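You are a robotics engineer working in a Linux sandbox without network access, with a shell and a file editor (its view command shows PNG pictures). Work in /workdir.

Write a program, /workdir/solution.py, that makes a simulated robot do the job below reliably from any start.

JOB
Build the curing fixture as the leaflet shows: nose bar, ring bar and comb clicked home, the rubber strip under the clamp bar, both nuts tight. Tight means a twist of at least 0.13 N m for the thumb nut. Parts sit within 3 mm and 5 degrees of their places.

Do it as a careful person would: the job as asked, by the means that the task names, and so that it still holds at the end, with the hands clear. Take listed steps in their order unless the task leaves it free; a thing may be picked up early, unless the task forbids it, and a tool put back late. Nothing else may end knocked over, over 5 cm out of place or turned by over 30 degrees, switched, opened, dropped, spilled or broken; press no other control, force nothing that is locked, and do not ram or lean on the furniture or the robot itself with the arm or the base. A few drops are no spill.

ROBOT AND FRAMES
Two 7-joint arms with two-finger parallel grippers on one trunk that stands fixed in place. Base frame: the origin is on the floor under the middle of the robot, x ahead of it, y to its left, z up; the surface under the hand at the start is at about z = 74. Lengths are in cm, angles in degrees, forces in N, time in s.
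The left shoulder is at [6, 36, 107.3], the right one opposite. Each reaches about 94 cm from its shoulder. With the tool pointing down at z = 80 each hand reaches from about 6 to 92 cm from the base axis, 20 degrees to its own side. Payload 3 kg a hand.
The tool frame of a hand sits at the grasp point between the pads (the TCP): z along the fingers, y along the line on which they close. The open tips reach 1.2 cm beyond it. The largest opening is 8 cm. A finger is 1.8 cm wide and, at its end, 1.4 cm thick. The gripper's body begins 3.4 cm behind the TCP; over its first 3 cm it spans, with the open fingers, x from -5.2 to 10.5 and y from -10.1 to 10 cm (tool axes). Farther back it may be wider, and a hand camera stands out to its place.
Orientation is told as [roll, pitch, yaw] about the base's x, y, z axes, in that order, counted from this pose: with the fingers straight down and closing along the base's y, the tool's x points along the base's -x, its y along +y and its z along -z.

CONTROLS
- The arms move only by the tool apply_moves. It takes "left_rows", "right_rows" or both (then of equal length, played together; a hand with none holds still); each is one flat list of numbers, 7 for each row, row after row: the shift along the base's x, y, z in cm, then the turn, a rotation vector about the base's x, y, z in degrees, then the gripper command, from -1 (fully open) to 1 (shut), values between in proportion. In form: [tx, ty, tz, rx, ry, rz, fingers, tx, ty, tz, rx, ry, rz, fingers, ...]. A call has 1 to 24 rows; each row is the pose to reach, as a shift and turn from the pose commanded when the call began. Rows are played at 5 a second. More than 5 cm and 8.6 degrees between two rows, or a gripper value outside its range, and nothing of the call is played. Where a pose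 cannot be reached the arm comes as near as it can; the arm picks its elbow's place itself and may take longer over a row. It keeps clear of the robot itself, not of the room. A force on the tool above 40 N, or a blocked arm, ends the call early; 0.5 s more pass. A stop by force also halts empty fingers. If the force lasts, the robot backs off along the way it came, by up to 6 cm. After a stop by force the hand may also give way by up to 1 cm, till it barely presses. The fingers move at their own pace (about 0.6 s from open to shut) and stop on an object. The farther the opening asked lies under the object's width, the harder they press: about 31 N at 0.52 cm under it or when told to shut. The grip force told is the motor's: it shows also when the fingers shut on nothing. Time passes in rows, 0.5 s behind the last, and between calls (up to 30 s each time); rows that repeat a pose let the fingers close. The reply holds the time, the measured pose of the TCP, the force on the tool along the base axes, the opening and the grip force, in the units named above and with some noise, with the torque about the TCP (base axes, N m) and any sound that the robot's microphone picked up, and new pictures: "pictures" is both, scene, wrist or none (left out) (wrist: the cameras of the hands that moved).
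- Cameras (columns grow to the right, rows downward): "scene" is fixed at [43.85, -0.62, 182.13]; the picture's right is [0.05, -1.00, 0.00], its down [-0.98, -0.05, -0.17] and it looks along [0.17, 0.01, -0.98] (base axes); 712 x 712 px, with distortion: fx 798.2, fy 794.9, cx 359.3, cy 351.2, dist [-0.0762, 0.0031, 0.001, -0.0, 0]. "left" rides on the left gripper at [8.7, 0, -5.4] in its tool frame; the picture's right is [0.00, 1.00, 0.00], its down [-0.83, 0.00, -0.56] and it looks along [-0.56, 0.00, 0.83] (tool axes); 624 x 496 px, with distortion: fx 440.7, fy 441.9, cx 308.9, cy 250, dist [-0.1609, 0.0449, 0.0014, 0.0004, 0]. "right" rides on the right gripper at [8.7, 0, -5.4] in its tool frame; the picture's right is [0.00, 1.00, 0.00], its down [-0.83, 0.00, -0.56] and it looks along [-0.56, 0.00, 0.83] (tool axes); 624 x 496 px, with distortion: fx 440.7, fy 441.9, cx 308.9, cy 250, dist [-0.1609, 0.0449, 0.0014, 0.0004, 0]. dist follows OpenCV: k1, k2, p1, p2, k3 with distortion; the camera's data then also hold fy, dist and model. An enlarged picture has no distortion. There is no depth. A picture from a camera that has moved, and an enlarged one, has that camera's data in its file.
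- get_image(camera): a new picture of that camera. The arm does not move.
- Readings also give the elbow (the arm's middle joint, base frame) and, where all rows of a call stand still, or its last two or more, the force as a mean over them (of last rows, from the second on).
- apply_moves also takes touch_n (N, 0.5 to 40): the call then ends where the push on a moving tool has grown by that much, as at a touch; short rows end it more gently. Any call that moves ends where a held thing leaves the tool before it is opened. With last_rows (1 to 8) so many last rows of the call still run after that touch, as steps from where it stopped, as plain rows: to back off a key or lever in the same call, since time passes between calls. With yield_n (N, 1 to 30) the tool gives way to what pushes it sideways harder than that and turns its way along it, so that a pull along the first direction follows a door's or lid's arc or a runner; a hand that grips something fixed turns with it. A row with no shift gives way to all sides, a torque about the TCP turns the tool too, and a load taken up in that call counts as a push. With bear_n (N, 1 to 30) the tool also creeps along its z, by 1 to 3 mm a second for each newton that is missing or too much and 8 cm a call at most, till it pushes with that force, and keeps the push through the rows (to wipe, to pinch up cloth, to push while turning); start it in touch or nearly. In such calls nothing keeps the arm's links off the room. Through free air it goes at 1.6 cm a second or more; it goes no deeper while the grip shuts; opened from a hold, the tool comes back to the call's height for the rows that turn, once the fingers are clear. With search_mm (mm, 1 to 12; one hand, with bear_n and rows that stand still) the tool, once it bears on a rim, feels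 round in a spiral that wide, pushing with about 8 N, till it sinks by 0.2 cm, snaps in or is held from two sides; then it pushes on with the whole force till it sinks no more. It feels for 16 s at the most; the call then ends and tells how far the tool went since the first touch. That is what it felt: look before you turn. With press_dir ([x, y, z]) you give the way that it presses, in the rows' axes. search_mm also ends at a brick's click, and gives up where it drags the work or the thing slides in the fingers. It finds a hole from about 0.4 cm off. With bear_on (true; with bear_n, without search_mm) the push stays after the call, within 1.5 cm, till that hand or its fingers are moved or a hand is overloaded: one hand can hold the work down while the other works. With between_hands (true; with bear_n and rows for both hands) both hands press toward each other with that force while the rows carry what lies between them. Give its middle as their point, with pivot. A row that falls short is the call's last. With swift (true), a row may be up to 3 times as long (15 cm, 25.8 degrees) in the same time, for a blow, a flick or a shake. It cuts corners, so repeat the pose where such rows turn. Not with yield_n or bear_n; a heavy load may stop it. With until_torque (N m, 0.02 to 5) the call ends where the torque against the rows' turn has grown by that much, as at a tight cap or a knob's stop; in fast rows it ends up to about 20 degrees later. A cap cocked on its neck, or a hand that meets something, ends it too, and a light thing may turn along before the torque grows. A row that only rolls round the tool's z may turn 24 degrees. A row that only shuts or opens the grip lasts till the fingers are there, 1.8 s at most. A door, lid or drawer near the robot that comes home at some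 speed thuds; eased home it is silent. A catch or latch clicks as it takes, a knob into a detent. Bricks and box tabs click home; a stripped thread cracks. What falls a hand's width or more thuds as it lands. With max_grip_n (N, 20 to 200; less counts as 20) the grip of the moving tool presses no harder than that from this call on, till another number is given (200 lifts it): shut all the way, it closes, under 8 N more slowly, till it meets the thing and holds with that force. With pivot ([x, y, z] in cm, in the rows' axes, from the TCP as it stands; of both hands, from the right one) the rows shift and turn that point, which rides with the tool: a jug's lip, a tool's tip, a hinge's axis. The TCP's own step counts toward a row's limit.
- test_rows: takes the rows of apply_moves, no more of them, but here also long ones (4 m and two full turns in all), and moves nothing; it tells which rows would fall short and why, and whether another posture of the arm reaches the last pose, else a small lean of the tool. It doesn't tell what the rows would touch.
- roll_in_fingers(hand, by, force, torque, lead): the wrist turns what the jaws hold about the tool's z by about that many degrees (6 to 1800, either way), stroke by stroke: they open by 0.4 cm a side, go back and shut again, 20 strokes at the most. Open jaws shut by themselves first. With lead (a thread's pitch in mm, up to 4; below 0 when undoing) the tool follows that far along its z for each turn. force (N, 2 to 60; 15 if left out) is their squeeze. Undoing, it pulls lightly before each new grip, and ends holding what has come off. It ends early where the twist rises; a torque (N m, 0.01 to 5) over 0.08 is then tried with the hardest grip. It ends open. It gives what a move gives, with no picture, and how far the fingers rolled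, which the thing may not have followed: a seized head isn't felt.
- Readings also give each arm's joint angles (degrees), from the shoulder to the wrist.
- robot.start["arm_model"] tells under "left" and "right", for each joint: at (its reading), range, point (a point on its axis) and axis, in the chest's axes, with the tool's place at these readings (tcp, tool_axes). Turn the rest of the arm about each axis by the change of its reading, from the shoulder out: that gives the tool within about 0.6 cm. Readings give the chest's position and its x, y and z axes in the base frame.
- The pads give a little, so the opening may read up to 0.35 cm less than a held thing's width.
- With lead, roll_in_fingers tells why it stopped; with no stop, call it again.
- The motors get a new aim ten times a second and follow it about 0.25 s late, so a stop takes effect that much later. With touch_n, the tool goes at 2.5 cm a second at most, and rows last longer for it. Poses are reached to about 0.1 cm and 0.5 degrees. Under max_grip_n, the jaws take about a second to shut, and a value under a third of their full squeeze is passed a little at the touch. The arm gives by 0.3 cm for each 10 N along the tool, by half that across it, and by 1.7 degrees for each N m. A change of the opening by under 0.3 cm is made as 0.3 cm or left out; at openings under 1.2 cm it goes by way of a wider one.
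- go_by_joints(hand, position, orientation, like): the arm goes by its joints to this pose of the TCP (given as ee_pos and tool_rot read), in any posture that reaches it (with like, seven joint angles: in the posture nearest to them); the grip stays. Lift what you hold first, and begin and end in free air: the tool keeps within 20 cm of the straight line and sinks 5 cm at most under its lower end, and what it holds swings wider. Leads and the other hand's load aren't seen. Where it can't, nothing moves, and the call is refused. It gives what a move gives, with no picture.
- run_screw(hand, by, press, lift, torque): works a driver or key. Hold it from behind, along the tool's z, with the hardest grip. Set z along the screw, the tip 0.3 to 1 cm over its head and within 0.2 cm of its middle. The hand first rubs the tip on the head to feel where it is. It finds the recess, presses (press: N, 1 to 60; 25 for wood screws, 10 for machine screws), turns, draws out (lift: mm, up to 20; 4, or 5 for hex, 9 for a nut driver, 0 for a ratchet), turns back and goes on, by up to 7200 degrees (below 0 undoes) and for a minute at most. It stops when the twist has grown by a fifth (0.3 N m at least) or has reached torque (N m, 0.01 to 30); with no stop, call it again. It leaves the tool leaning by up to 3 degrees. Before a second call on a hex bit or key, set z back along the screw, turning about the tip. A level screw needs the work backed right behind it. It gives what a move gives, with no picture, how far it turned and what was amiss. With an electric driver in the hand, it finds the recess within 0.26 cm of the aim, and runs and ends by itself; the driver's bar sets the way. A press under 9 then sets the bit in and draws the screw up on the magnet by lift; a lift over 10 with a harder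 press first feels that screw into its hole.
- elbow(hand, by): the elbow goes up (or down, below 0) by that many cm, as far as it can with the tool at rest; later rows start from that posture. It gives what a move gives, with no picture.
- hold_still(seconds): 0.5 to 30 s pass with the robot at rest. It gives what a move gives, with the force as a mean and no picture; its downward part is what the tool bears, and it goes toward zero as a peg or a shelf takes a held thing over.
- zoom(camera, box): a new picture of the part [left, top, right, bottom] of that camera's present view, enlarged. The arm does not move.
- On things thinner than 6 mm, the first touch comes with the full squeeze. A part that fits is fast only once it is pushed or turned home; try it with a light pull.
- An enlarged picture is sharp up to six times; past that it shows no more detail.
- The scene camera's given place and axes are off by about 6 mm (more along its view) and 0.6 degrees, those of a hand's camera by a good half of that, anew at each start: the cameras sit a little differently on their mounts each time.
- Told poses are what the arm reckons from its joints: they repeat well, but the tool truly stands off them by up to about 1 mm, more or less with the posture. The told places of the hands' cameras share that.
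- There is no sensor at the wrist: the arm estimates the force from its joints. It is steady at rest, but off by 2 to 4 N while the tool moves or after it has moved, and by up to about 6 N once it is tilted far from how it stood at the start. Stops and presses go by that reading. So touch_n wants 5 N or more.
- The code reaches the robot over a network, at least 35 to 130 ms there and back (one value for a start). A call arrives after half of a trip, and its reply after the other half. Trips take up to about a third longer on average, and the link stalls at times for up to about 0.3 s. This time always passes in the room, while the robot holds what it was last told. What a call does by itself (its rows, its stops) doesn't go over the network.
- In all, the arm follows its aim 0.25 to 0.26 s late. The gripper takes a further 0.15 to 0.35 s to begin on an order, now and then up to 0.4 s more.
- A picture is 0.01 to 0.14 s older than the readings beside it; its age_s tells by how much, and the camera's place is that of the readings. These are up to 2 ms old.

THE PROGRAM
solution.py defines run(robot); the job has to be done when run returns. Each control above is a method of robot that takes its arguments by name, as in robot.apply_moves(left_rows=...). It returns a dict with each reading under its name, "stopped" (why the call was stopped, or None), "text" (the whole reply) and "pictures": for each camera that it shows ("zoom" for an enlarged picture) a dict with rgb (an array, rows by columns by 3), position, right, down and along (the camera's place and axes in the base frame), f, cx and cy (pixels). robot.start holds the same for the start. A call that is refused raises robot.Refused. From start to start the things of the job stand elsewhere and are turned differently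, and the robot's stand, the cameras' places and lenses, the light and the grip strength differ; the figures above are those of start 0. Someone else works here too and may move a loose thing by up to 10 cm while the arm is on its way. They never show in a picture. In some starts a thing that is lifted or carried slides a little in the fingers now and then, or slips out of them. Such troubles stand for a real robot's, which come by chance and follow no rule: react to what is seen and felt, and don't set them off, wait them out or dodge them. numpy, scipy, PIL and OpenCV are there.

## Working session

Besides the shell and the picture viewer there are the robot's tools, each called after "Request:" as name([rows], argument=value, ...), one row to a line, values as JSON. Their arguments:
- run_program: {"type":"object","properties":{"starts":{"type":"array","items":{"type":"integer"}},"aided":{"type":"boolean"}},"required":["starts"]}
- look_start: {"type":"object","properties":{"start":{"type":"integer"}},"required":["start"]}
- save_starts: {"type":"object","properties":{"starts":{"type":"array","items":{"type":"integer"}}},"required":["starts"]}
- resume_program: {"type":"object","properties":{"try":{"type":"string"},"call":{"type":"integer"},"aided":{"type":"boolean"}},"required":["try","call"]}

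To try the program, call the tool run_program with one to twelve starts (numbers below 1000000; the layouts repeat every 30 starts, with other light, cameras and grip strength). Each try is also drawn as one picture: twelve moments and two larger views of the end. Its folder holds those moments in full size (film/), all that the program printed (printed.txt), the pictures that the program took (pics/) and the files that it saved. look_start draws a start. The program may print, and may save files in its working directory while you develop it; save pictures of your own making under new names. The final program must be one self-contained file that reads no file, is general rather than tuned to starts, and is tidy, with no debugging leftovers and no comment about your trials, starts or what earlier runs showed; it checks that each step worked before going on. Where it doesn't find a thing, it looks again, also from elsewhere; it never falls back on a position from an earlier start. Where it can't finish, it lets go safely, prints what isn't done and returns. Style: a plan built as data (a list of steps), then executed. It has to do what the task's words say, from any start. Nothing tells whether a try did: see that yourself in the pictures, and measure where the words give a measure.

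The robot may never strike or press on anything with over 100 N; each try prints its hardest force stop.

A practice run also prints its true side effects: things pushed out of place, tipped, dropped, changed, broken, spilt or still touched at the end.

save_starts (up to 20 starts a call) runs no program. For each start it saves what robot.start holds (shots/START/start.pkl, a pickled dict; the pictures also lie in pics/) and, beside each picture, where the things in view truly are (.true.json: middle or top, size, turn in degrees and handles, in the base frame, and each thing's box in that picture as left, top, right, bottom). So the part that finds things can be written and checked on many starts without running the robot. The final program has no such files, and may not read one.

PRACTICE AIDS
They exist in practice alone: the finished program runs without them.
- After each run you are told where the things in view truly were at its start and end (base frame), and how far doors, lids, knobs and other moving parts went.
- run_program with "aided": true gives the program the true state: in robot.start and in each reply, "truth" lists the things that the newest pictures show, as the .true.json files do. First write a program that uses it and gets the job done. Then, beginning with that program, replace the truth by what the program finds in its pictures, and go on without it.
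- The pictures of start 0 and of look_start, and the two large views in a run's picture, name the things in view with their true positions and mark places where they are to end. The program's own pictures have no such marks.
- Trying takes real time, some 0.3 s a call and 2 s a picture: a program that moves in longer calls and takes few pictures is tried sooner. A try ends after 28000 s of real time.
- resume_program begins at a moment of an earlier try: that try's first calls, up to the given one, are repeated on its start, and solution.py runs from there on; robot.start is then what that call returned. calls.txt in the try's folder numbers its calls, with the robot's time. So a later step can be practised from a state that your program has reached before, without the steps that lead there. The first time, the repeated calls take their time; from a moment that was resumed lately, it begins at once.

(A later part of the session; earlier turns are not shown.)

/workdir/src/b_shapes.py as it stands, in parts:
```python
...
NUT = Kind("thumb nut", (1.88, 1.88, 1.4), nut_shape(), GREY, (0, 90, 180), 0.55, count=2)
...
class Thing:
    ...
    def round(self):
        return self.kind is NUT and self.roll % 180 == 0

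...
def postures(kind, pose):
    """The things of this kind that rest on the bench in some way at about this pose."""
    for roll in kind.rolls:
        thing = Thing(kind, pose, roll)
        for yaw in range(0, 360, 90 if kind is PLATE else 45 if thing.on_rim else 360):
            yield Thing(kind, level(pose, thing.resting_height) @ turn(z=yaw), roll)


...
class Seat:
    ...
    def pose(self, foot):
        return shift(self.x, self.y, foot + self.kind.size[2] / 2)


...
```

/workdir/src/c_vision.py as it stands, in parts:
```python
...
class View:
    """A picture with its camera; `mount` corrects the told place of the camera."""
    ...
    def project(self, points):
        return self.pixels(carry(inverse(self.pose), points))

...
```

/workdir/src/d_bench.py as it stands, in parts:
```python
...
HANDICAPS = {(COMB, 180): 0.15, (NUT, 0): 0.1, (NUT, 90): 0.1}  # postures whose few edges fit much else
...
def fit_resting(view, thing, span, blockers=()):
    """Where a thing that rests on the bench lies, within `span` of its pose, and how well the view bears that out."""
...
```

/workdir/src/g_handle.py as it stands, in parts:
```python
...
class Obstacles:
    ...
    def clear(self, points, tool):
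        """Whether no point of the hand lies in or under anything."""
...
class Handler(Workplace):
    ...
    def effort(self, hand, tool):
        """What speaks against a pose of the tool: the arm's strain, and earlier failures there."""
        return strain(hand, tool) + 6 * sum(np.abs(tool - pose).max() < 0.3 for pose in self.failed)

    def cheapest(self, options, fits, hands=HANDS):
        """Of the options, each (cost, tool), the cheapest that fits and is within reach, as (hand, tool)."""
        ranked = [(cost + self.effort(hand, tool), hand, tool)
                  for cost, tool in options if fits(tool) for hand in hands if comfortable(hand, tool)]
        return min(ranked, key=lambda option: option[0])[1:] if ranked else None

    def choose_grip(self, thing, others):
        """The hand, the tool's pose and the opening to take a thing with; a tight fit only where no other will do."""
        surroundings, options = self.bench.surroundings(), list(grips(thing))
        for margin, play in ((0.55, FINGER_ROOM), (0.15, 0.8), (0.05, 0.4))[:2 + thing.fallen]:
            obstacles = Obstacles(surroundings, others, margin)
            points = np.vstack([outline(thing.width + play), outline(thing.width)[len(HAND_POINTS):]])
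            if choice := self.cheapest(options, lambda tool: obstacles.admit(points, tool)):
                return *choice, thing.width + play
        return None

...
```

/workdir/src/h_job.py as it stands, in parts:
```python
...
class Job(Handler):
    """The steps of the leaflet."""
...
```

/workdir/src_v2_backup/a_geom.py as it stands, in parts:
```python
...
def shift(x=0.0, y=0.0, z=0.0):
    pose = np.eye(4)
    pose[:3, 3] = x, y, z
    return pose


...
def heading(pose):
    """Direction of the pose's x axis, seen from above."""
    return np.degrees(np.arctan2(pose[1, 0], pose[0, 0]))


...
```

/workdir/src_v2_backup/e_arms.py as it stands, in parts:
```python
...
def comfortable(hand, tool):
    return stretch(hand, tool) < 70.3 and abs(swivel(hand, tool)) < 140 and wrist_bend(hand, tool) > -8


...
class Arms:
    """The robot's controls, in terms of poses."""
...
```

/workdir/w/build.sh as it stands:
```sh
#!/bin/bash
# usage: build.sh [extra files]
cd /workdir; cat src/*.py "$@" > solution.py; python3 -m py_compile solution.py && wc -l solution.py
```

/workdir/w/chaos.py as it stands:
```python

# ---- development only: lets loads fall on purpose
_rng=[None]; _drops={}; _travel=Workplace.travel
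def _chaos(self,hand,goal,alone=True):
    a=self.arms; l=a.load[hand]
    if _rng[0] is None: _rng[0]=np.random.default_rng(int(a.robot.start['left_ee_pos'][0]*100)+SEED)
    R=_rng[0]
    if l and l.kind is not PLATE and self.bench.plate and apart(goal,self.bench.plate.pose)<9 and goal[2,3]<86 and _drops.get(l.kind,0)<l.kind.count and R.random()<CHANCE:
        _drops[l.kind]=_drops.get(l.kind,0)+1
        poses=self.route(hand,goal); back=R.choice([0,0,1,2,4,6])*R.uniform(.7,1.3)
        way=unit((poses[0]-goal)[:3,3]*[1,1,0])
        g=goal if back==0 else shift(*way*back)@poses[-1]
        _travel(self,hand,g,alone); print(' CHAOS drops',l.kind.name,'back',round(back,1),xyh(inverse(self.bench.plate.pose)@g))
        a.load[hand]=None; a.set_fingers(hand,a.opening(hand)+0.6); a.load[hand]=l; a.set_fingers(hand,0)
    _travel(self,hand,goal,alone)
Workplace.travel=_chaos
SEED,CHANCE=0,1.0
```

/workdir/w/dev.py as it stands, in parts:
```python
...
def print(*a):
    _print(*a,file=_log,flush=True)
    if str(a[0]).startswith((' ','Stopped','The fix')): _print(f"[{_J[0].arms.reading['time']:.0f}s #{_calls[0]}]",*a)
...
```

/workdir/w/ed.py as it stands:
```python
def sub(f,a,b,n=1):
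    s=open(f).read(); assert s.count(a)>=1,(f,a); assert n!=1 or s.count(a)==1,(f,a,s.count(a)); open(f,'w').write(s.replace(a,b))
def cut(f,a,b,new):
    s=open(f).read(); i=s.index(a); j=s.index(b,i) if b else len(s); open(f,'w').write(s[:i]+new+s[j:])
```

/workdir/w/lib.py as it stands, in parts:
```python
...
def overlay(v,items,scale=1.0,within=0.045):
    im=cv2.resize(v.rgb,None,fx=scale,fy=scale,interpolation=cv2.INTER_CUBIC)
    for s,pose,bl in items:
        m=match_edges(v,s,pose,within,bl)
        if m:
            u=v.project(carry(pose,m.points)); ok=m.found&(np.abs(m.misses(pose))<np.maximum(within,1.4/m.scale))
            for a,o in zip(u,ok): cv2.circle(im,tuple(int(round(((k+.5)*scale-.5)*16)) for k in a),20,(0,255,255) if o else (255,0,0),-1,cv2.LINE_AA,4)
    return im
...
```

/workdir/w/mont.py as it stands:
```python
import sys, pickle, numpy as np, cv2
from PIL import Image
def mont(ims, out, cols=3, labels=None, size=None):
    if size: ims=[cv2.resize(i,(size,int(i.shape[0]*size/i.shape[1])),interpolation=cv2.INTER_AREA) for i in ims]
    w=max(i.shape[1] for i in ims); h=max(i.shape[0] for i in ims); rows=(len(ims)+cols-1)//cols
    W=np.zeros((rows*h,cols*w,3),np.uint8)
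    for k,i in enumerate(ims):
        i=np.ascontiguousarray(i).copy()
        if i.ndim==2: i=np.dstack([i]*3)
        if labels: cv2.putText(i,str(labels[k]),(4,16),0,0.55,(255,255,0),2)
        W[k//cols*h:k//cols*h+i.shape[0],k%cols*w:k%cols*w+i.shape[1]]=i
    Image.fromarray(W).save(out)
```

```bash
cd /workdir/w; cat > nutpost.py <<'EOF'
from lib import *
import lib
lib.HANDICAPS.clear()
ims=[]
for f in sorted(glob.glob('/workdir/runs/039_start154/n*.pkl'))+sorted(glob.glob('/workdir/runs/040_start154/n*.pkl')):
    d=pickle.load(open(f,'rb')); v=View.__new__(View); v.__dict__=d['view']; t=d['truth']; c=np.array(t['centre'])
    res={}; t0=time.time()
    for th in postures(NUT,shift(*c+[.2,-.2,0])):
        p,s=fit_resting(v,th,.75)
        if s>res.get(th.roll,(0,))[0]: res[th.roll]=(s,p,th)
    best=max(res.values(),key=lambda r:r[0])
    print(f[-22:],'d %.0f'%np.linalg.norm(v.pose[:3,3]-c),'tilt',t['tilt'],'yaw',t['yaw'],{k:round(float(r[0]),2) for k,r in res.items()},'h%.0f'%heading(res[90][1]),(best[1][:2,3]-c[:2]),'%.1f'%(time.time()-t0))
    im=overlay(v,[(best[2].shape,best[1],())]); m=np.int32(v.project(c)); h=int(1.8*v.focal[0]/np.linalg.norm(v.pose[:3,3]-c)); m=np.clip(m,h,v.size-h); ims.append(cv2.resize(im[m[1]-h:m[1]+h,m[0]-h:m[0]+h],(170,170)))
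while len(ims)%8: ims.append(0*ims[0])
cv2.imwrite('a.png',np.vstack([np.hstack(ims[k:k+8]) for k in range(0,len(ims),8)])[...,::-1])
EOF
OMP_NUM_THREADS=1 python3 nutpost.py
```

```text
/039_start154/n001.pkl d 43 tilt 0 yaw -117.0 {0: 0.97, 90: 0.39, 180: 0.61} h103 [ 0.02 -0.01] 0.9
/039_start154/n002.pkl d 17 tilt 0 yaw -117.0 {0: 0.98, 90: 0.52, 180: 0.62} h-90 [-0.01 -0.03] 0.9
/039_start154/n003.pkl d 17 tilt 0 yaw -117.0 {0: 0.93, 90: 0.45, 180: 0.61} h166 [ 0.02 -0.01] 0.9
/039_start154/n004.pkl d 43 tilt 90 yaw 164.0 {0: 0.36, 90: 0.83, 180: 0.45} h165 [-0.03 -0.08] 0.9
/039_start154/n005.pkl d 16 tilt 90 yaw 164.0 {0: 0.45, 90: 0.91, 180: 0.55} h164 [-0.04 -0.11] 0.9
/039_start154/n006.pkl d 16 tilt 90 yaw 164.0 {0: 0.58, 90: 0.95, 180: 0.51} h164 [ 0.02 -0.05] 0.9
/039_start154/n007.pkl d 43 tilt 180 yaw 92.0 {0: 0.78, 90: 0.39, 180: 0.92} h-92 [ 0.07 -0.07] 0.9
/039_start154/n008.pkl d 17 tilt 180 yaw 92.0 {0: 0.87, 90: 0.68, 180: 0.91} h177 [ 0.03 -0.09] 1.0
/039_start154/n009.pkl d 17 tilt 180 yaw 92.0 {0: 0.82, 90: 0.65, 180: 0.95} h164 [ 0.05 -0.08] 1.0
/039_start154/n010.pkl d 43 tilt 90 yaw 160.0 {0: 0.32, 90: 0.92, 180: 0.44} h-20 [ 0.01 -0.09] 0.9
/039_start154/n011.pkl d 16 tilt 90 yaw 160.0 {0: 0.43, 90: 0.95, 180: 0.47} h-20 [-0.07 -0.09] 0.9
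/039_start154/n012.pkl d 16 tilt 90 yaw 160.0 {0: 0.6, 90: 0.89, 180: 0.47} h-19 [ 0.05 -0.05] 0.9
/040_start154/n001.pkl d 43 tilt 0 yaw -117.0 {0: 0.97, 90: 0.35, 180: 0.62} h128 [ 0.04 -0.1 ] 0.9
/040_start154/n002.pkl d 17 tilt 0 yaw -117.0 {0: 0.98, 90: 0.5, 180: 0.64} h-91 [ 0.03 -0.08] 0.9
/040_start154/n003.pkl d 17 tilt 0 yaw -117.0 {0: 0.92, 90: 0.44, 180: 0.59} h170 [ 0.05 -0.08] 0.9
/040_start154/n004.pkl d 42 tilt 180 yaw 107.0 {0: 0.84, 90: 0.45, 180: 0.97} h1 [ 0.04 -0.04] 0.8
/040_start154/n005.pkl d 17 tilt 180 yaw 107.0 {0: 0.88, 90: 0.63, 180: 0.97} h2 [-0.   -0.03] 0.9
/040_start154/n006.pkl d 42 tilt 90 yaw -179.0 {0: 0.39, 90: 0.81, 180: 0.54} h0 [ 0.05 -0.06] 0.9
/040_start154/n007.pkl d 17 tilt 90 yaw -179.0 {0: 0.37, 90: 0.99, 180: 0.39} h1 [-0.07 -0.08] 0.9
/040_start154/n008.pkl d 42 tilt 90 yaw 147.0 {0: 0.31, 90: 0.92, 180: 0.38} h-33 [ 0.04 -0.05] 0.9
/040_start154/n009.pkl d 17 tilt 90 yaw 147.0 {0: 0.45, 90: 0.96, 180: 0.48} h-32 [-0.04 -0.07] 0.8
/040_start154/n010.pkl d 42 tilt 180 yaw 62.0 {0: 0.82, 90: 0.42, 180: 0.95} h158 [ 0.03 -0.06] 0.9
/040_start154/n011.pkl d 17 tilt 180 yaw 62.0 {0: 0.87, 90: 0.7, 180: 0.95} h3 [-0.01 -0.09] 1.0
/040_start154/n012.pkl d 43 tilt 90 yaw -30.0 {0: 0.37, 90: 0.86, 180: 0.39} h151 [ 0.04 -0.01] 0.8
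/040_start154/n013.pkl d 16 tilt 90 yaw -30.0 {0: 0.52, 90: 0.9, 180: 0.56} h151 [-0.02 -0.05] 1.0
/040_start154/n014.pkl d 41 tilt 90 yaw 78.0 {0: 0.65, 90: 0.9, 180: 0.7} h167 [-0.12 -0.15] 0.7
/040_start154/n015.pkl d 17 tilt 90 yaw 78.0 {0: 0.55, 90: 0.94, 180: 0.47} h-102 [-0.03 -0.1 ] 0.9
/040_start154/n016.pkl d 42 tilt 90 yaw 100.0 {0: 0.5, 90: 0.96, 180: 0.41} h-79 [-0.07 -0.07] 0.9
/040_start154/n017.pkl d 17 tilt 90 yaw 100.0 {0: 0.57, 90: 0.93, 180: 0.36} h-79 [-0.08 -0.08] 0.9
/040_start154/n018.pkl d 42 tilt 90 yaw -114.0 {0: 0.45, 90: 0.89, 180: 0.51} h-113 [-0.03 -0.03] 1.0
/040_start154/n019.pkl d 17 tilt 90 yaw -114.0 {0: 0.46, 90: 0.95, 180: 0.38} h-114 [-0.09 -0.01] 0.9
/040_start154/n020.pkl d 42 tilt 90 yaw 79.0 {0: 0.5, 90: 0.94, 180: 0.55} h-101 [ 0.01 -0.04] 0.9
/040_start154/n021.pkl d 17 tilt 90 yaw 79.0 {0: 0.5, 90: 0.92, 180: 0.36} h-101 [-0.03  0.  ] 0.9
/040_start154/n022.pkl d 42 tilt 90 yaw -107.0 {0: 0.57, 90: 0.91, 180: 0.45} h-106 [0.02 0.  ] 0.8
/040_start154/n023.pkl d 17 tilt 90 yaw -107.0 {0: 0.57, 90: 0.95, 180: 0.41} h-107 [-0.02 -0.02] 0.9
/040_start154/n024.pkl d 41 tilt 90 yaw 40.0 {0: 0.41, 90: 0.86, 180: 0.39} h-140 [-0.  0.] 0.8
/040_start154/n025.pkl d 17 tilt 90 yaw 40.0 {0: 0.5, 90: 0.93, 180: 0.55} h-140 [-0.03  0.  ] 0.9
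/040_start154/n026.pkl d 42 tilt 90 yaw 94.0 {0: 0.49, 90: 0.92, 180: 0.43} h-85 [ 0.02 -0.05] 0.9
/040_start154/n027.pkl d 17 tilt 90 yaw 94.0 {0: 0.59, 90: 0.92, 180: 0.49} h-85 [-0.03 -0.03] 0.9
/040_start154/n028.pkl d 42 tilt 90 yaw 94.0 {0: 0.54, 90: 0.92, 180: 0.51} h-86 [-0.04 -0.05] 0.6
/040_start154/n029.pkl d 17 tilt 90 yaw 94.0 {0: 0.62, 90: 0.93, 180: 0.43} h-86 [-0.04 -0.1 ] 0.7
/040_start154/n030.pkl d 42 tilt 90 yaw -118.0 {0: 0.44, 90: 0.87, 180: 0.43} h-117 [ 0.04 -0.03] 0.8
/040_start154/n031.pkl d 16 tilt 90 yaw -118.0 {0: 0.47, 90: 0.95, 180: 0.39} h-118 [-0.03 -0.06] 0.7
/040_start154/n032.pkl d 42 tilt 90 yaw 92.0 {0: 0.53, 90: 0.93, 180: 0.52} h-88 [ 0.04 -0.02] 0.7
/040_start154/n033.pkl d 17 tilt 90 yaw 92.0 {0: 0.58, 90: 0.95, 180: 0.51} h-85 [-0.03 -0.03] 0.8
/040_start154/n034.pkl d 41 tilt 90 yaw -117.0 {0: 0.44, 90: 0.77, 180: 0.54} h-117 [ 0.06 -0.07] 0.7
/040_start154/n035.pkl d 17 tilt 90 yaw -117.0 {0: 0.45, 90: 0.95, 180: 0.38} h-118 [ 0.02 -0.07] 0.9
```

View /workdir/w/a.png

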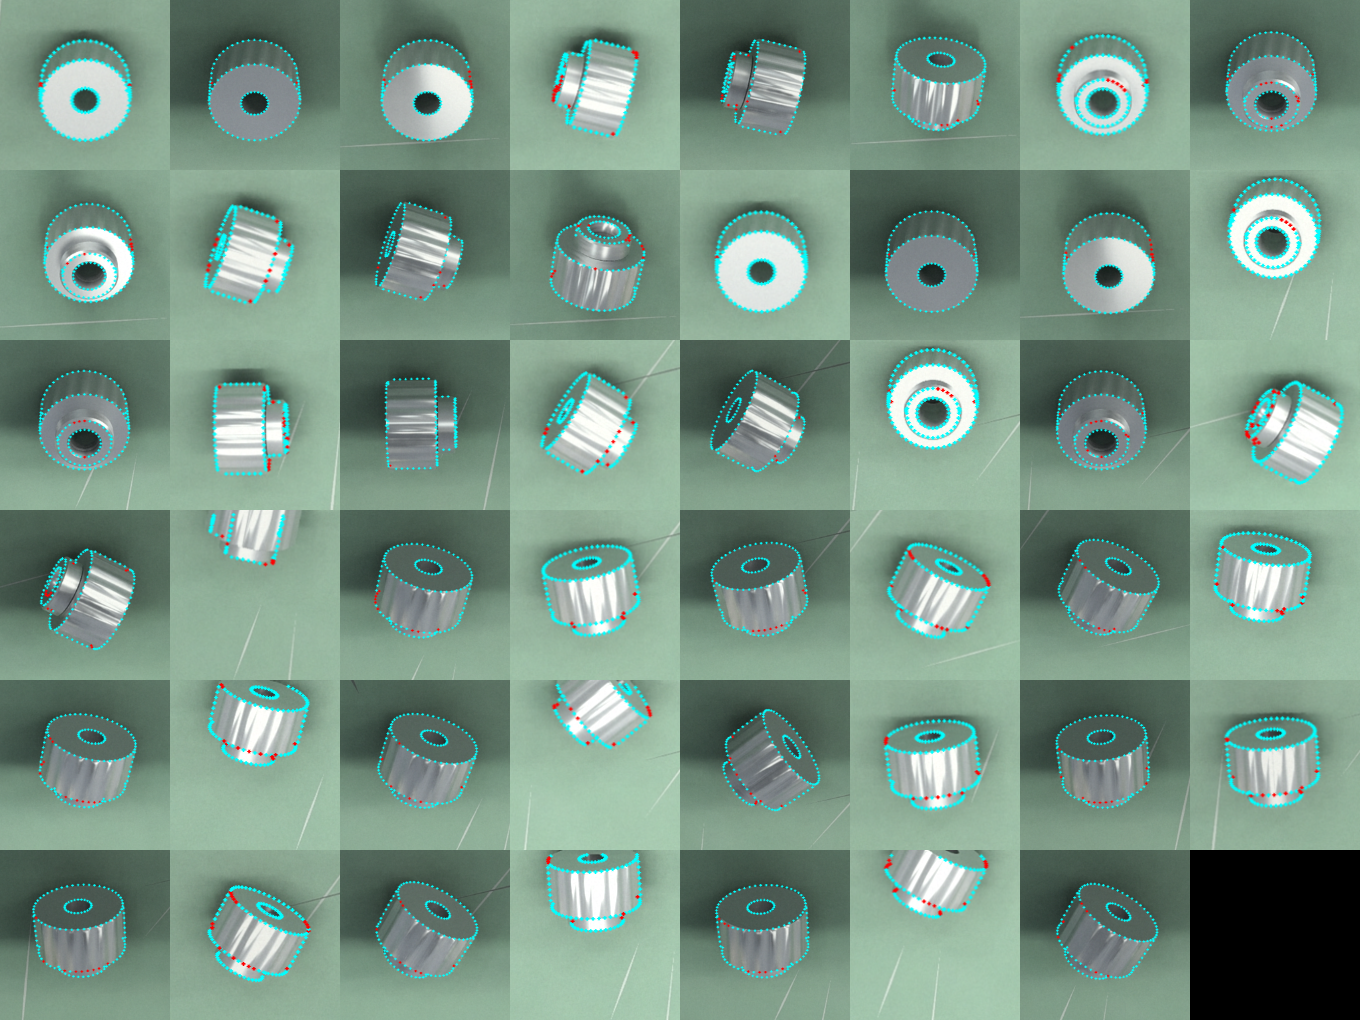

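```bash
cd /workdir/w; (OMP_NUM_THREADS=1 timeout 550 python3 plan_mc.py 0 0 034 036 > /tmp/p0.txt 2>&1 &) ; OMP_NUM_THREADS=1 timeout 550 python3 plan_mc.py 1 6 034 036 > /tmp/p1.txt 2>&1; sleep 5; cat /tmp/p0.txt /tmp/p1.txt; ls ../runs | cut -c1-3 | uniq -c | tr '\n' ' '
```

```text
034_start126 site [55.8 -0.8] [] 14s
034_start131 site [46.  -2.4] [] 14s
034_start133 site [54.  -3.2] [] 18s
034_start138 site [56.6  0. ] [] 12s
034_start144 site [46.   1.4] ['rubber strip:[-6.  0.]t0'] 22s
034_start147 site [55.6 -1.2] [] 14s
036_start150 site [49.8 -5.2] [] 14s
036_start152 site [46.  -1.6] [] 11s
036_start153 site [46.2  9. ] [] 13s
036_start154 site [48.2  0.4] [] 11s
036_start159 site [49.8  0. ] [] 13s
036_start160 site [46.  0.] [] 15s
036_start162 site [46. -6.] [] 15s
036_start165 site [49.  0.] [] 12s
034_start126 site [52.2 -3.2] [] 13s
034_start131 site [48. -4.] [] 13s
034_start133 site [46. -9.] [] 18s
034_start138 site [53.2  4.2] [] 13s
034_start144 site [46.   0.6] ['rubber strip:[-6.  2.]t0'] 19s
034_start147 site [55.6  1.2] [] 13s
036_start150 site [49.8 -1.4] [] 15s
036_start152 site [46.2 -9.6] [] 10s
036_start153 site [52.  -2.6] [] 13s
036_start154 site [48.8  0. ] [] 11s
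036_start159 site [50.   7.6] [] 15s
036_start160 site [50.  -4.2] [] 13s
036_start162 site [46. -4.] [] 15s
036_start165 site [48.6  9. ] [] 14s
      1 003       1 004       1 005       1 006       1 007       1 008       1 009       1 010       1 011       1 012       1 013       1 014       1 015       2 016       1 017       1 018       1 019       1 020       2 021       6 022       1 023       1 024       1 025       1 026      12 027      11 028       4 029       1 030       6 031       1 032       6 033       6 034       1 035       8 036       6 037       1 038       1 039       1 040       8 041 
```

```bash
cd /workdir; cat > /tmp/e2.py <<'EOF'
import sys; sys.path.insert(0,'w')
from ed import *
G='src/g_handle.py'
cut(G,'        ranked = [(cost + self.effort(hand, tool), hand, tool)','    def choose_grip(','''        least, choice = np.inf, None
        for cost, tool in sorted(options, key=lambda option: option[0]):
            if cost < least and fits(tool):
                for hand in hands:
                    if comfortable(hand, tool) and (total := cost + self.effort(hand, tool)) < least:
                        least, choice = total, (hand, tool)
        return choice

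''')
EOF
python3 /tmp/e2.py; cd w; (OMP_NUM_THREADS=1 timeout 570 python3 plan_mc.py 0 0 027 028 031 033 > /tmp/p0.txt 2>&1 &) ; OMP_NUM_THREADS=1 timeout 570 python3 plan_mc.py 1 6 027 028 031 033 > /tmp/p1.txt 2>&1; sleep 5; cat /tmp/p0.txt; echo; cat /tmp/p1.txt
```

```text
027_start1 site [49.6 -3.8] [] 3s
027_start10 site [46.  0.] [] 3s
027_start12 site [46. -6.] [] 2s
027_start13 site [54.  -3.2] [] 3s
027_start14 site [46.  9.] ['clamp bar:[-6. -1.]t0'] 6s
027_start15 site [49.  0.] [] 3s
027_start16 site [47.8 -0.4] [] 2s
027_start2 site [46.  -1.8] [] 2s
027_start4 site [47.8  0.6] [] 3s
027_start5 site [49.8  1.2] ['nose bar:[-3. -1.]t-33'] 8s
027_start6 site [55.6 -1.2] [] 3s
027_start9 site [49.6  0. ] [] 3s
028_start17 site [53.2  4.2] [] 2s
028_start18 site [56.4  0. ] [] 3s
028_start19 site [49.2  2.6] [] 3s
028_start21 site [49.8 -1.4] [] 3s
028_start22 site [47.6  4.6] [] 2s
028_start23 site [46. -3.] [] 3s
028_start24 site [46.   1.4] ['rubber strip:[-6.  0.]t0'] 8s
028_start25 site [46. -8.] [] 2s
028_start26 site [49.  0.] ['ring bar:[-5. -3.]t0'] 6s
028_start27 site [56.  -0.6] [] 3s
028_start29 site [51.6 -6. ] [] 3s
031_start65 site [49.6  1.8] ['nose bar:[-3. -1.]t-33'] 6s
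031_start67 site [54.6 -1. ] ['ring bar:[-6.  1.]t0'] 6s
031_start68 site [49.8  0. ] ['clamp bar:[-3.  1.]t0'] 9s
031_start71 site [46.  -2.4] [] 2s
031_start74 site [46.  9.] ['clamp bar:[-6. -1.]t0'] 6s
031_start80 site [49.4  0. ] ['comb:[-3.  2.]t0'] 6s
033_start101 site [46.  -2.4] [] 2s

027_start1 site [49.  -0.8] [] 2s
027_start10 site [46. -9.] [] 2s
027_start12 site [47.2 -3.6] [] 2s
027_start13 site [ 46. -10.] [] 2s
027_start14 site [46.  9.] ['clamp bar:[-6.  1.]t0'] 6s
027_start15 site [48.  -9.6] [] 3s
027_start16 site [46.6  0. ] [] 3s
027_start2 site [46.  3.] [] 3s
027_start4 site [49.  0.] [] 3s
027_start5 site [49.8  1.6] [] 3s
027_start6 site [54.8  2.2] [] 2s
027_start9 site [49.6 -7.8] [] 3s
028_start17 site [55.6  1.2] [] 2s
028_start18 site [54.6  2.4] [] 2s
028_start19 site [49.2  6.4] [] 2s
028_start21 site [49.8 -0.6] ['clamp bar:[-6.  1.]t0'] 10s
028_start22 site [46. -9.] [] 3s
028_start23 site [48.6 -1.2] [] 2s
028_start24 site [45.  -5.6] ['clamp bar:[-3.  2.]t-30'] 6s
028_start25 site [46.  9.] [] 3s
028_start26 site [56.   0.6] [] 3s
028_start27 site [56.  -0.6] [] 3s
028_start29 site [56.   0.4] [] 3s
031_start65 site [49.6  0. ] ['nose bar:[-3. -0.]t33'] 7s
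031_start67 site [55.  -0.8] [] 2s
031_start68 site [49.8  0. ] [] 2s
031_start71 site [46. -6.] [] 2s
031_start74 site [47.2 -0.6] ['clamp bar:[-3.  0.]t-30'] 4s
031_start80 site [49.4 -8.2] [] 3s
033_start101 site [46.  -7.8] [] 2s
033_start110 site [49.8  0. ] [] 3s
033_start61 site [52.4 -1.4] [] 3s
033_start73 site [48.6 -9. ] [] 3s
033_start77 site [46. -9.] [] 2s
033_start85 site [ 46.  -10.2] [] 3s
```

```bash
cd /workdir; cat >> w/chaos.py <<'EOF'
ATTEMPTS=7
_call0=Arms.call
class _Late(BaseException): pass
def _guard(self,control,**k):
    if self.reading['time']-_t0[0]>1500: raise _Late()
    return _call0(self,control,**k)
Arms.call=_guard; _t0=[0]; _co=Job.carry_out
def _co2(self,action,arguments):
    _t0[0]=self.arms.reading['time']; return _co(self,action,arguments)
Job.carry_out=_co2
_run=run
def run(robot):
    try: _run(robot)
    except _Late: print(' LATE')
EOF
w/build.sh w/dev.py w/chaos.py
```

```text
2168 solution.py
```

Request:
run_program(starts=[166,169,171,172])

```text
start 166: the program ran to its end; ended at 1856 s after 958 calls; force stops 0; side effects: none; picture: runs/042_start166/film.png
truly, at the start (base frame, cm): fixture plate middle [62.3, -7.5, 76.6], turned 153.0 degrees; rubber strip middle [54.4, 20.9, 74.4], turned 58.0 degrees; clamp bar middle [65.5, 19.9, 74.4], turned -111.0 degrees; slotted nose bar middle [40.3, -18.4, 74.4], turned 30.0 degrees; brass ring bar middle [64.0, 7.2, 74.4], turned -9.0 degrees; cord comb middle [52.1, -25.8, 74.5], turned -30.0 degrees; thumb nut middle [68.0, -31.4, 74.7], turned 163.0 degrees; thumb nut middle [56.6, -19.8, 74.7], turned -83.0 degrees; blue connector middle [59.0, 38.0, 77.2], turned -90.0 degrees; beige connector middle [59.0, 41.2, 77.2], turned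 -90.0 degrees; blue connector middle [59.0, 44.4, 77.2], turned -90.0 degrees; teal connector middle [59.0, 47.6, 77.2], turned -90.0 degrees; connector rack middle [59.0, 46.0, 74.8], turned -90.0 degrees; beige connector middle [59.0, 50.8, 77.2], turned -90.0 degrees; teal connector middle [59.0, 54.0, 77.2], turned -90.0 degrees
truly, at the end (base frame, cm): fixture plate middle [47.3, 0.3, 76.6], turned -14.0 degrees; rubber strip middle [46.2, -4.3, 77.1], turned -14.0 degrees; clamp bar middle [46.2, -4.3, 77.9], turned 166.0 degrees; slotted nose bar middle [48.5, 4.9, 77.2], turned -14.0 degrees; brass ring bar middle [47.7, 1.8, 77.2], turned -14.0 degrees; cord comb middle [46.9, -1.1, 77.7], turned -14.0 degrees; thumb nut middle [50.2, -5.3, 79.0], turned 36.0 degrees; thumb nut middle [42.1, -3.3, 79.0], turned 150.0 degrees; blue connector middle [59.0, 38.0, 77.2], turned -90.0 degrees; beige connector middle [59.0, 41.2, 77.2], turned -90.0 degrees; blue connector middle [59.0, 44.4, 77.2], turned -90.0 degrees; teal connector middle [59.0, 47.6, 77.2], turned -90.0 degrees; beige connector middle [59.0, 50.8, 77.2], turned -90.0 degrees; connector rack middle [59.0, 46.0, 74.8], turned -90.0 degrees; teal connector middle [59.0, 54.0, 77.2], turned -90.0 degrees; holder knob middle [68.5, 50.0, 75.4], turned -90.0 degrees
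[142s #77]  CHAOS drops nose bar back 0.0 (0.06,4.85,3.10 h179.7)
[145s #79]   the nose bar slipped out of the left hand
[189s #98]  trace nose bar 0.89 0.78 0 (0.24,4.64,0.92 h180.0) tilt [-0.   -0.33] t005
[245s #123]   the right hand shut to 0.0 cm on a part of 2.0 cm
[333s #187]  CHAOS drops ring bar back 0.0 (0.01,1.58,3.33 h179.8)
[336s #189]   the ring bar slipped out of the left hand
[428s #244]  CHAOS drops comb back 2.4 (-0.16,-3.86,6.09 h-179.1)
[431s #246]   the comb slipped out of the right hand
[463s #263]  trace comb 0.75 0.85 0 (-0.15,-3.57,0.94 h176.8) tilt [0.01 0.11] t021
[626s #352]  CHAOS drops rubber strip back 0.0 (0.01,-4.72,4.84 h0.4)
[629s #354]   the rubber strip slipped out of the left hand
[666s #373]  trace rubber strip 0.95 0.89 0 (-0.20,-4.75,2.85 h0.4) tilt [0.   0.02] t033
[757s #430]  CHAOS drops clamp bar back 0.0 (0.01,-4.70,4.85 h0.3)
[760s #432]   the clamp bar slipped out of the left hand
[794s #450]  trace clamp bar 0.94 0.95 180 (0.06,-4.96,2.46 h-179.9) tilt [-0.   -0.63] t043
[918s #525]  CHAOS drops thumb nut back 1.1 (-3.50,-5.46,5.76 h18.2)
[921s #527]   the thumb nut slipped out of the right hand
[951s #544]   the thumb nut slipped out of the right hand
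[1016s #578]   the thumb nut lies otherwise than it seemed from afar
[1856s #958] The fixture is built.

start 169: the program ran to its end; ended at 1424 s after 752 calls; force stops 0; side effects: none; picture: runs/042_start169/film.png
truly, at the start (base frame, cm): fixture plate middle [78.0, -4.4, 76.6], turned -75.0 degrees; rubber strip middle [56.8, 0.1, 74.4], turned 114.0 degrees; clamp bar middle [79.5, 14.4, 74.4], turned -139.0 degrees; slotted nose bar middle [80.0, -23.7, 74.4], turned -147.0 degrees; brass ring bar middle [65.3, 8.9, 74.4], turned 77.0 degrees; cord comb middle [57.8, -14.2, 74.5], turned -66.0 degrees; thumb nut middle [63.5, -21.7, 74.7], turned -80.0 degrees; thumb nut middle [65.5, -7.1, 74.7], turned -33.0 degrees; blue connector middle [74.0, 38.0, 77.2], turned -90.0 degrees; beige connector middle [74.0, 41.2, 77.2], turned -90.0 degrees; blue connector middle [74.0, 44.4, 77.2], turned -90.0 degrees; teal connector middle [74.0, 47.6, 77.2], turned -90.0 degrees; connector rack middle [74.0, 46.0, 74.8], turned -90.0 degrees; beige connector middle [74.0, 50.8, 77.2], turned -90.0 degrees; teal connector middle [74.0, 54.0, 77.2], turned -90.0 degrees; holder knob middle [83.5, 50.0, 75.4], turned -90.0 degrees
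truly, at the end (base frame, cm): fixture plate middle [49.9, 4.1, 76.6], turned -178.0 degrees; rubber strip middle [49.8, 8.9, 77.1], turned -178.0 degrees; clamp bar middle [49.8, 8.9, 77.9], turned 2.0 degrees; slotted nose bar middle [50.0, -0.6, 77.2], turned 1.0 degrees; brass ring bar middle [49.9, 2.6, 77.2], turned 2.0 degrees; cord comb middle [49.9, 5.5, 77.7], turned -179.0 degrees; thumb nut middle [58.6, 3.8, 74.9], turned 108.0 degrees; thumb nut middle [65.3, 14.1, 74.7], turned 22.0 degrees; blue connector middle [74.0, 38.0, 77.2], turned -90.0 degrees; beige connector middle [74.0, 41.2, 77.2], turned -90.0 degrees; blue connector middle [74.0, 44.4, 77.2], turned -90.0 degrees; teal connector middle [74.0, 47.6, 77.2], turned -90.0 degrees; beige connector middle [74.0, 50.8, 77.2], turned -90.0 degrees; connector rack middle [74.0, 46.0, 74.8], turned -90.0 degrees; holder knob middle [83.5, 50.0, 75.4], turned -90.0 degrees
[164s #89]  CHAOS drops nose bar back 0.0 (-0.10,4.78,3.13 h0.1)
[168s #91]   the nose bar slipped out of the right hand
[215s #112]  trace nose bar 0.91 0.83 0 (-0.00,4.09,1.02 h180.0) tilt [-0.   -0.45] t006
[440s #244]   the left hand shut to 0.0 cm on a part of 1.2 cm
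[474s #261]  CHAOS drops ring bar back 1.6 (-1.68,1.73,4.28 h-0.2)
[476s #263]   the ring bar slipped out of the right hand
[522s #282]  trace ring bar 0.90 0.88 180 (-1.75,2.37,0.51 h-11.8) tilt [ 0.   -0.06] t021
[657s #364]  CHAOS drops comb back 5.3 (0.73,3.81,4.56 h-0.5)
[660s #366]   the comb slipped out of the right hand
[692s #380]  trace comb 0.84 0.71 90 (0.48,1.98,1.12 h179.9) tilt [-0.   -0.56] t031
[781s #436]  CHAOS drops rubber strip back 1.7 (0.11,-3.05,5.45 h0.4)
[784s #438]   the rubber strip slipped out of the right hand
[829s #457]  trace rubber strip 0.86 0.84 180 (0.02,-3.23,0.42 h-180.0) tilt [-0.    0.02] t041
[928s #513]  CHAOS drops clamp bar back 1.8 (-1.77,-5.02,5.48 h-0.2)
[931s #515]   the clamp bar slipped out of the left hand
[939s #521]  push clamp bar ('clamp bar', array([ 6.  , -0.15]), 'right', '(50.19,13.60,74.40 h178.5)', '(56.19,13.45,74.40 h178.5)')
[1056s #592]  CHAOS drops thumb nut back 1.0 (-4.71,-4.00,5.84 h78.2)
[1060s #594]   the thumb nut slipped out of the right hand
[1094s #613]  CHAOS drops thumb nut back 1.7 (-4.69,-3.12,5.83 h78.2)
[1097s #615]   the thumb nut slipped out of the right hand
[1136s #633]  trace thumb nut 0.37 0.83 90 (-4.80,-3.13,1.04 h-163.0) tilt [ 0.   -0.63] t061
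[1170s #639]   the right hand shut to 0.0 cm on a part of 1.9 cm
[1201s #653]  trace thumb nut 0.04 0.84 90 (-8.65,0.51,-1.83 h106.8) tilt [0.   0.05] t062
[1235s #660]  trace thumb nut 0.02 0.77 90 (-0.14,4.85,0.25 h92.2) tilt [ 0.   -0.46] t063
[1325s #703]   the thumb nut lies otherwise than it seemed from afar
[1343s #711]   the thumb nut lies otherwise than it seemed from afar
[1371s #723]   the right hand shut to 0.0 cm on a part of 1.9 cm
[1420s #751]   the thumb nut lies otherwise than it seemed from afar
[1424s #752] Stopped: the thumb nut lies otherwise than it seemed from afar. Not done: set the first nut on its stud; run the first nut down; set the second nut on its stud; run the second nut down; tighten the first nut; tighten the second nut; try the first nut again; make sure that all catches still hold; take the hands clear

start 171: the program ran to its end; ended at 1864 s after 874 calls; force stops 0; side effects: none; picture: runs/042_start171/film.png
truly, at the start (base frame, cm): fixture plate middle [63.1, -3.9, 76.6], turned 108.0 degrees; rubber strip middle [63.7, 11.8, 74.4], turned 2.0 degrees; clamp bar middle [76.5, 12.5, 74.4], turned -80.0 degrees; slotted nose bar middle [64.6, -28.0, 74.4], turned -149.0 degrees; brass ring bar middle [68.4, 20.3, 74.4], turned -135.0 degrees; cord comb middle [77.5, -15.7, 74.5], turned 133.0 degrees; thumb nut middle [74.7, -5.9, 74.7], turned 7.0 degrees; thumb nut middle [67.2, -15.1, 74.7], turned -77.0 degrees; blue connector middle [74.0, 38.0, 77.2], turned -90.0 degrees; beige connector middle [74.0, 41.2, 77.2], turned -90.0 degrees; blue connector middle [74.0, 44.4, 77.2], turned -90.0 degrees; teal connector middle [74.0, 47.6, 77.2], turned -90.0 degrees; connector rack middle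 [74.0, 46.0, 74.8], turned -90.0 degrees
truly, at the end (base frame, cm): fixture plate middle [50.0, -1.1, 76.6], turned -9.0 degrees; rubber strip middle [49.3, -5.8, 77.1], turned 170.0 degrees; clamp bar middle [49.3, -5.8, 77.9], turned -9.0 degrees; slotted nose bar middle [50.8, 3.6, 77.2], turned -9.0 degrees; brass ring bar middle [50.2, 0.5, 77.2], turned -9.0 degrees; cord comb middle [49.7, -2.5, 77.7], turned 171.0 degrees; thumb nut middle [53.4, -6.4, 79.0], turned 68.0 degrees; thumb nut middle [45.1, -5.1, 79.0], turned -145.0 degrees; blue connector middle [74.0, 38.0, 77.2], turned -90.0 degrees; beige connector middle [74.0, 41.2, 77.2], turned -90.0 degrees; blue connector middle [74.0, 44.4, 77.2], turned -90.0 degrees; teal connector middle [74.0, 47.6, 77.2], turned -90.0 degrees; beige connector middle [74.0, 50.8, 77.2], turned -90.0 degrees; connector rack middle [74.0, 46.0, 74.8], turned -90.0 degrees; holder knob middle [83.5, 50.0, 75.4], turned -90.0 degrees
[129s #68]  CHAOS drops nose bar back 1.1 (0.53,3.91,5.50 h-179.7)
[132s #70]   the nose bar slipped out of the right hand
[177s #90]  trace nose bar 0.86 0.98 180 (0.63,2.66,1.05 h7.0) tilt [-0.03 -0.31] t005
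[349s #190]   the left hand shut to 0.0 cm on a part of 1.2 cm
[391s #211]  CHAOS drops ring bar back 1.2 (0.84,2.61,4.27 h-179.9)
[394s #213]   the ring bar slipped out of the left hand
[437s #232]  trace ring bar 0.88 0.92 0 (0.82,2.79,0.61 h-178.8) tilt [ 0.01 -0.05] t019
[437s #232]  push ring bar ('ring bar', array([-4.  , -0.09]), 'right', '(50.95,1.77,77.31 h-178.7)', '(46.95,1.68,77.31 h-178.7)')
[502s #253]  trace ring bar 0.82 0.85 180 (-2.99,2.69,0.62 h0.0) tilt [-0.    0.01] t020
[637s #338]  CHAOS drops comb back 5.9 (-1.10,-7.22,6.12 h-179.7)
[641s #340]   the comb slipped out of the right hand
[665s #353]  trace comb 0.58 0.80 0 (-0.79,-7.24,-1.40 h-179.0) tilt [-0.01  0.22] t030
[665s #353]  push comb ('comb', array([-4.  , -0.03]), 'right', '(49.40,-8.30,75.30 h-179.6)', '(45.40,-8.33,75.30 h-179.6)')
[728s #371]  trace comb 0.56 0.83 0 (-4.73,-7.03,-1.74 h-0.1) tilt [-0.   -0.03] t031
[850s #439]  CHAOS drops rubber strip back 7.4 (4.53,1.23,5.53 h-179.9)
[853s #441]   the rubber strip slipped out of the left hand
[891s #457]  trace rubber strip 0.89 0.88 180 (5.26,1.28,0.66 h-176.1) tilt [0.57 0.01] t040
[987s #511]  CHAOS drops clamp bar back 0.0 (-0.11,-4.61,4.78 h-179.9)
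[990s #513]   the clamp bar slipped out of the left hand
[1028s #535]  CHAOS drops thumb nut back 0.0 (-4.25,-4.71,5.06 h-41.8)
[1032s #537]   the thumb nut slipped out of the right hand
[1236s #580]  CHAOS drops thumb nut back 3.1 (7.38,-4.66,5.77 h131.8)
[1239s #582]   the thumb nut slipped out of the right hand
[1864s #874] The fixture is built.

start 172: the program ran to its end; ended at 2098 s after 1038 calls; force stops 0; side effects: none; picture: runs/042_start172/film.png
truly, at the start (base frame, cm): fixture plate middle [47.4, -18.8, 76.6], turned -102.0 degrees; rubber strip middle [59.2, -16.2, 74.4], turned -107.0 degrees; clamp bar middle [35.9, -1.4, 74.4], turned 56.0 degrees; slotted nose bar middle [57.9, 9.0, 74.4], turned -98.0 degrees; brass ring bar middle [54.7, 20.9, 74.4], turned 54.0 degrees; cord comb middle [50.0, 2.0, 74.5], turned -69.0 degrees; thumb nut middle [44.7, -6.2, 74.7], turned 49.0 degrees; thumb nut middle [60.2, -2.2, 74.7], turned 151.0 degrees; blue connector middle [59.0, 33.0, 77.2], turned -90.0 degrees; beige connector middle [59.0, 36.2, 77.2], turned -90.0 degrees; blue connector middle [59.0, 39.4, 77.2], turned -90.0 degrees; teal connector middle [59.0, 42.6, 77.2], turned -90.0 degrees; connector rack middle [59.0, 41.0, 74.8], turned -90.0 degrees; beige connector middle [59.0, 45.8, 77.2], turned -90.0 degrees; holder knob middle [68.5, 45.0, 75.4], turned -90.0 degrees; teal connector middle [59.0, 49.0, 77.2], turned -90.0 degrees
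truly, at the end (base frame, cm): fixture plate middle [47.2, 4.7, 76.6], turned -180.0 degrees; rubber strip middle [47.2, 9.4, 77.1], turned 0.0 degrees; clamp bar middle [47.2, 9.4, 77.9], turned 180.0 degrees; slotted nose bar middle [47.2, -0.1, 77.2], turned 0.0 degrees; brass ring bar middle [47.2, 3.1, 77.2], turned -180.0 degrees; cord comb middle [47.2, 6.1, 77.7], turned 0.0 degrees; thumb nut middle [51.4, 9.4, 79.0], turned 140.0 degrees; thumb nut middle [43.0, 9.4, 79.0], turned 152.0 degrees; beige connector middle [59.0, 36.2, 77.2], turned -90.0 degrees; blue connector middle [59.0, 39.4, 77.2], turned -90.0 degrees; blue connector middle [59.0, 33.0, 77.2], turned -90.0 degrees; teal connector middle [59.0, 42.6, 77.2], turned -90.0 degrees; beige connector middle [59.0, 45.8, 77.2], turned -90.0 degrees; connector rack middle [59.0, 41.0, 74.8], turned -90.0 degrees; teal connector middle [59.0, 49.0, 77.2], turned -90.0 degrees; holder knob middle [68.5, 45.0, 75.4], turned -90.0 degrees
[163s #88]   the right hand shut to 0.0 cm on a part of 2.0 cm
[222s #120]  CHAOS drops nose bar back 0.0 (0.04,4.90,3.17 h0.1)
[225s #122]   the nose bar slipped out of the left hand
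[270s #142]  trace nose bar 0.87 0.97 0 (-0.02,4.71,1.17 h-180.0) tilt [-0.    0.02] t007
[344s #176]   the nose bar slipped out of the left hand
[447s #236]  CHAOS drops ring bar back 0.0 (-0.07,1.55,3.35 h0.1)
[451s #238]   the ring bar slipped out of the left hand
[497s #257]  trace ring bar 0.90 0.87 -90 (-0.15,0.75,0.64 h177.0) tilt [0.   0.03] t019
[687s #366]  CHAOS drops comb back 5.1 (-0.29,-6.42,6.14 h0.3)
[690s #368]   the comb slipped out of the left hand
[799s #436]  CHAOS drops rubber strip back 3.2 (-1.19,-1.81,5.50 h179.9)
[802s #438]   the rubber strip slipped out of the right hand
[852s #458]  trace rubber strip 0.96 0.95 0 (-1.51,-1.86,2.26 h-180.0) tilt [-0.    0.01] t040
[962s #519]  CHAOS drops clamp bar back 0.0 (0.06,-4.62,4.84 h0.1)
[965s #521]   the clamp bar slipped out of the left hand
[1001s #540]  CHAOS drops thumb nut back 1.5 (-3.58,-3.27,5.86 h18.2)
[1004s #542]   the thumb nut slipped out of the left hand
[1043s #560]  trace thumb nut 0.48 0.92 0 (-3.75,-3.10,1.63 h-178.3) tilt [0.  0.4] t052
[1110s #591]  CHAOS drops thumb nut back 2.2 (-5.50,-2.79,5.70 h48.2)
[1114s #593]   the thumb nut slipped out of the right hand
[1383s #675]   the thumb nut lies otherwise than it seemed from afar
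[2098s #1038] The fixture is built.
```

```bash
cd /workdir; awk '/#592\]/{f=1} f' runs/042_start169/log.txt | cut -c1-220 | head -120
```

```text
(no output)
```

```bash
cd /workdir; awk '/#525\]/{f=1} f' runs/042_start166/log.txt | grep -v 'torque\|stroke' | cut -c1-200 | head -110
```

```text
(no output)
```

```bash
cd /workdir; awk '/CHAOS drops thumb/{f=1} f' runs/042_start169/log.txt | cut -c1-200 | head -120
```

```text
 CHAOS drops thumb nut back 1.0 (-4.71,-4.00,5.84 h78.2)
  the thumb nut slipped out of the right hand
  [1060s #594] note thumb nut 0 0.00 (54.50,8.21,74.70 h79.8) False
  [1065s #596] look_over 50 4
  [1068s #599] note plate 0 0.80 (49.80,4.18,76.70 h-178.6) True
  [1068s #600] note thumb nut 180 0.91 (60.35,5.06,74.70 h180.0) True
  [1068s #600] approach thumb nut  right [  0.     0.     1.05  -0.    -0.   -40.  ] open 3.28 -9 52.2
  [1080s #603] sight thumb nut 0 0.85 (63.57,-21.65,74.70 h50.0) moved [-0.25  0.54  0.  ] o058
  [1088s #610] take right thumb nut w 1.78 pose [-0.08 -0.01 -1.09  0.   -0.    0.  ] seen-pose [-0.13 -0.    0.09 -0.04  0.02  0.  ] True [0.96] roll 0 stripes 1.0
 CHAOS drops thumb nut back 1.7 (-4.69,-3.12,5.83 h78.2)
  the thumb nut slipped out of the right hand
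  [1097s #615] note thumb nut 0 0.00 (54.39,7.36,74.70 h79.1) False
  [1102s #617] look_over 50 4
  [1106s #620] note plate 0 0.76 (49.84,4.15,76.70 h-178.7) True
  [1112s #622] sight plate 0 0.86 (49.81,4.16,76.70 h-178.4) moved [ 0.03 -0.01  0.29] o059
  [1112s #622] seat thumb nut foot None [0.24]
  [1115s #624] sight plate 0 0.77 (49.79,4.09,76.70 h-178.5) moved [ 0.03  0.   -0.08] o060
  [1115s #624] seat thumb nut foot None [0.19]
  [1115s #624] look_over 54 7
  [1136s #633] note thumb nut 90 0.83 (54.55,7.37,77.74 h18.6) True
 trace thumb nut 0.37 0.83 90 (-4.80,-3.13,1.04 h-163.0) tilt [ 0.   -0.63] t061
  [1136s #633] approach thumb nut FALLEN right [  0.    -1.39   1.72  30.44 -30.44  86.21] open 3.28 22 56.7
  the right hand shut to 0.0 cm on a part of 1.9 cm
  [1176s #641] look_over 50 4
  [1179s #644] note plate 0 0.79 (49.83,4.18,76.70 h-178.6) True
  [1179s #644] look_over 55 7
 trace thumb nut 0.04 0.84 90 (-8.65,0.51,-1.83 h106.8) tilt [0.   0.05] t062
 trace thumb nut 0.02 0.77 90 (-0.14,4.85,0.25 h92.2) tilt [ 0.   -0.46] t063
  [1235s #660] look_over 64 -14
  [1252s #663] look_over 66 -36
  [1256s #665] look_over 52 -36
  [1258s #667] look_over 48 -12
  [1261s #669] look_over 48 12
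  [1267s #672] look_over 52 38
  [1270s #674] look_over 66 38
  [1272s #677] look_over 64 14
  [1276s #680] note thumb nut 90 0.78 (58.44,3.88,74.94 h-72.8) True
  [1276s #680] approach thumb nut  left [ -0.08  -0.03   0.96   4.19 -23.75  19.71] open 2.68 -85 60.8
  [1287s #683] sight thumb nut 180 0.95 (60.46,5.01,74.70 h-160.0) moved [-0.08  0.08 -0.  ] o064
  [1295s #688] take left thumb nut w 1.72 pose [-0.32 -0.   -0.93 -0.   24.   -0.  ] seen-pose () False [0.36] roll 180 stripes 1.0
  [1296s #689] put_down left thumb nut (64.75,13.23,75.78 h60.0)
  [1310s #694] note thumb nut 180 0.00 (65.19,14.03,74.70 h-119.4) False
  [1312s #695] look_over 65 14
  [1318s #699] note thumb nut 90 0.73 (65.01,13.67,74.94 h150.2) True
  [1318s #699] approach thumb nut  left [ 0.    0.    0.96  0.   -0.   90.  ] open 3.28 94 53.8
  [1325s #703] sight thumb nut 90 0.80 (58.40,3.81,74.94 h-71.9) moved [ 0.05 -0.06  0.91] o065
  [1325s #703] note thumb nut 90 0.81 (58.40,3.83,74.94 h-71.0) True
  the thumb nut lies otherwise than it seemed from afar
  [1331s #705] UNWOUND left [2.2, -2.7, -3.2, 126.5, -0.3, 56.4, -0.8]
  [1331s #705] look_over 50 4
  [1334s #708] note plate 0 0.80 (49.83,4.14,76.70 h-178.6) True
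  [1334s #708] approach thumb nut  left [  0.    -0.09   0.72  18.82 -18.82  88.56] open 3.28 -54 57.4
  [1343s #711] sight thumb nut 90 0.86 (65.09,13.74,74.94 h149.0) moved [-0.04 -0.1  -1.13] o066
  [1343s #711] note thumb nut 90 0.87 (65.09,13.74,74.94 h148.2) True
  the thumb nut lies otherwise than it seemed from afar
  [1350s #713] look_over 50 4
  [1353s #716] note plate 0 0.80 (49.81,4.12,76.70 h-178.6) True
  [1353s #716] approach thumb nut  right [  0.    -0.06   1.9   11.77 -11.77  89.44] open 3.28 -63 53.7
  [1364s #719] sight thumb nut 90 0.86 (58.48,3.90,74.94 h-72.4) moved [-0.04  0.11 -1.35] o067
  the right hand shut to 0.0 cm on a part of 1.9 cm
  [1376s #725] look_over 50 4
  [1379s #728] note plate 0 0.79 (49.86,4.15,76.70 h-178.6) True
  [1379s #729] note thumb nut 90 0.81 (58.44,3.84,74.94 h-72.0) True
  [1379s #729] approach thumb nut  left [  0.    -0.1    0.74  35.95  35.95 -84.69] open 3.28 124 61.1
  [1388s #732] sight thumb nut 90 0.82 (65.09,13.59,74.94 h149.9) moved [-0.08  0.12  1.69] o068
  [1396s #738] take left thumb nut w 1.72 pose [  0.42   0.    -0.54 -35.95 -35.95  84.69] seen-pose () False [0.52] roll 90 stripes 1.0
  [1397s #739] put_down left thumb nut (65.20,14.61,75.76 h90.0)
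  [1404s #741] POSTURE left [-23.8, 49.4, 40.2, 112.3, -13.4, 24.4, -73.4] [33.79, 42.48, 123.1] [65.23, 14.61, 78.28]
  [1410s #744] note thumb nut 90 0.00 (65.20,13.95,74.94 h0.1) False
  [1411s #745] look_over 65 14
  [1416s #749] note thumb nut 0 0.84 (65.16,14.15,74.70 h-180.0) True
  [1416s #749] approach thumb nut  left [ 0.    0.    1.46  0.   -0.   90.  ] open 3.28 94 53.7
  [1420s #751] sight thumb nut 90 0.78 (58.44,3.80,74.94 h-71.4) moved [ 0.04 -0.01  0.61] o069
  [1420s #751] note thumb nut 90 0.80 (58.43,3.81,74.94 h-70.5) True
  the thumb nut lies otherwise than it seemed from afar
  [1420s #751] step ended the thumb nut lies otherwise than it seemed from afar
  [1424s #752] step ended 
Stopped: the thumb nut lies otherwise than it seemed from afar. Not done: set the first nut on its stud; run the first nut down; set the second nut on its stud; run the second nut down; tighten the fi
```

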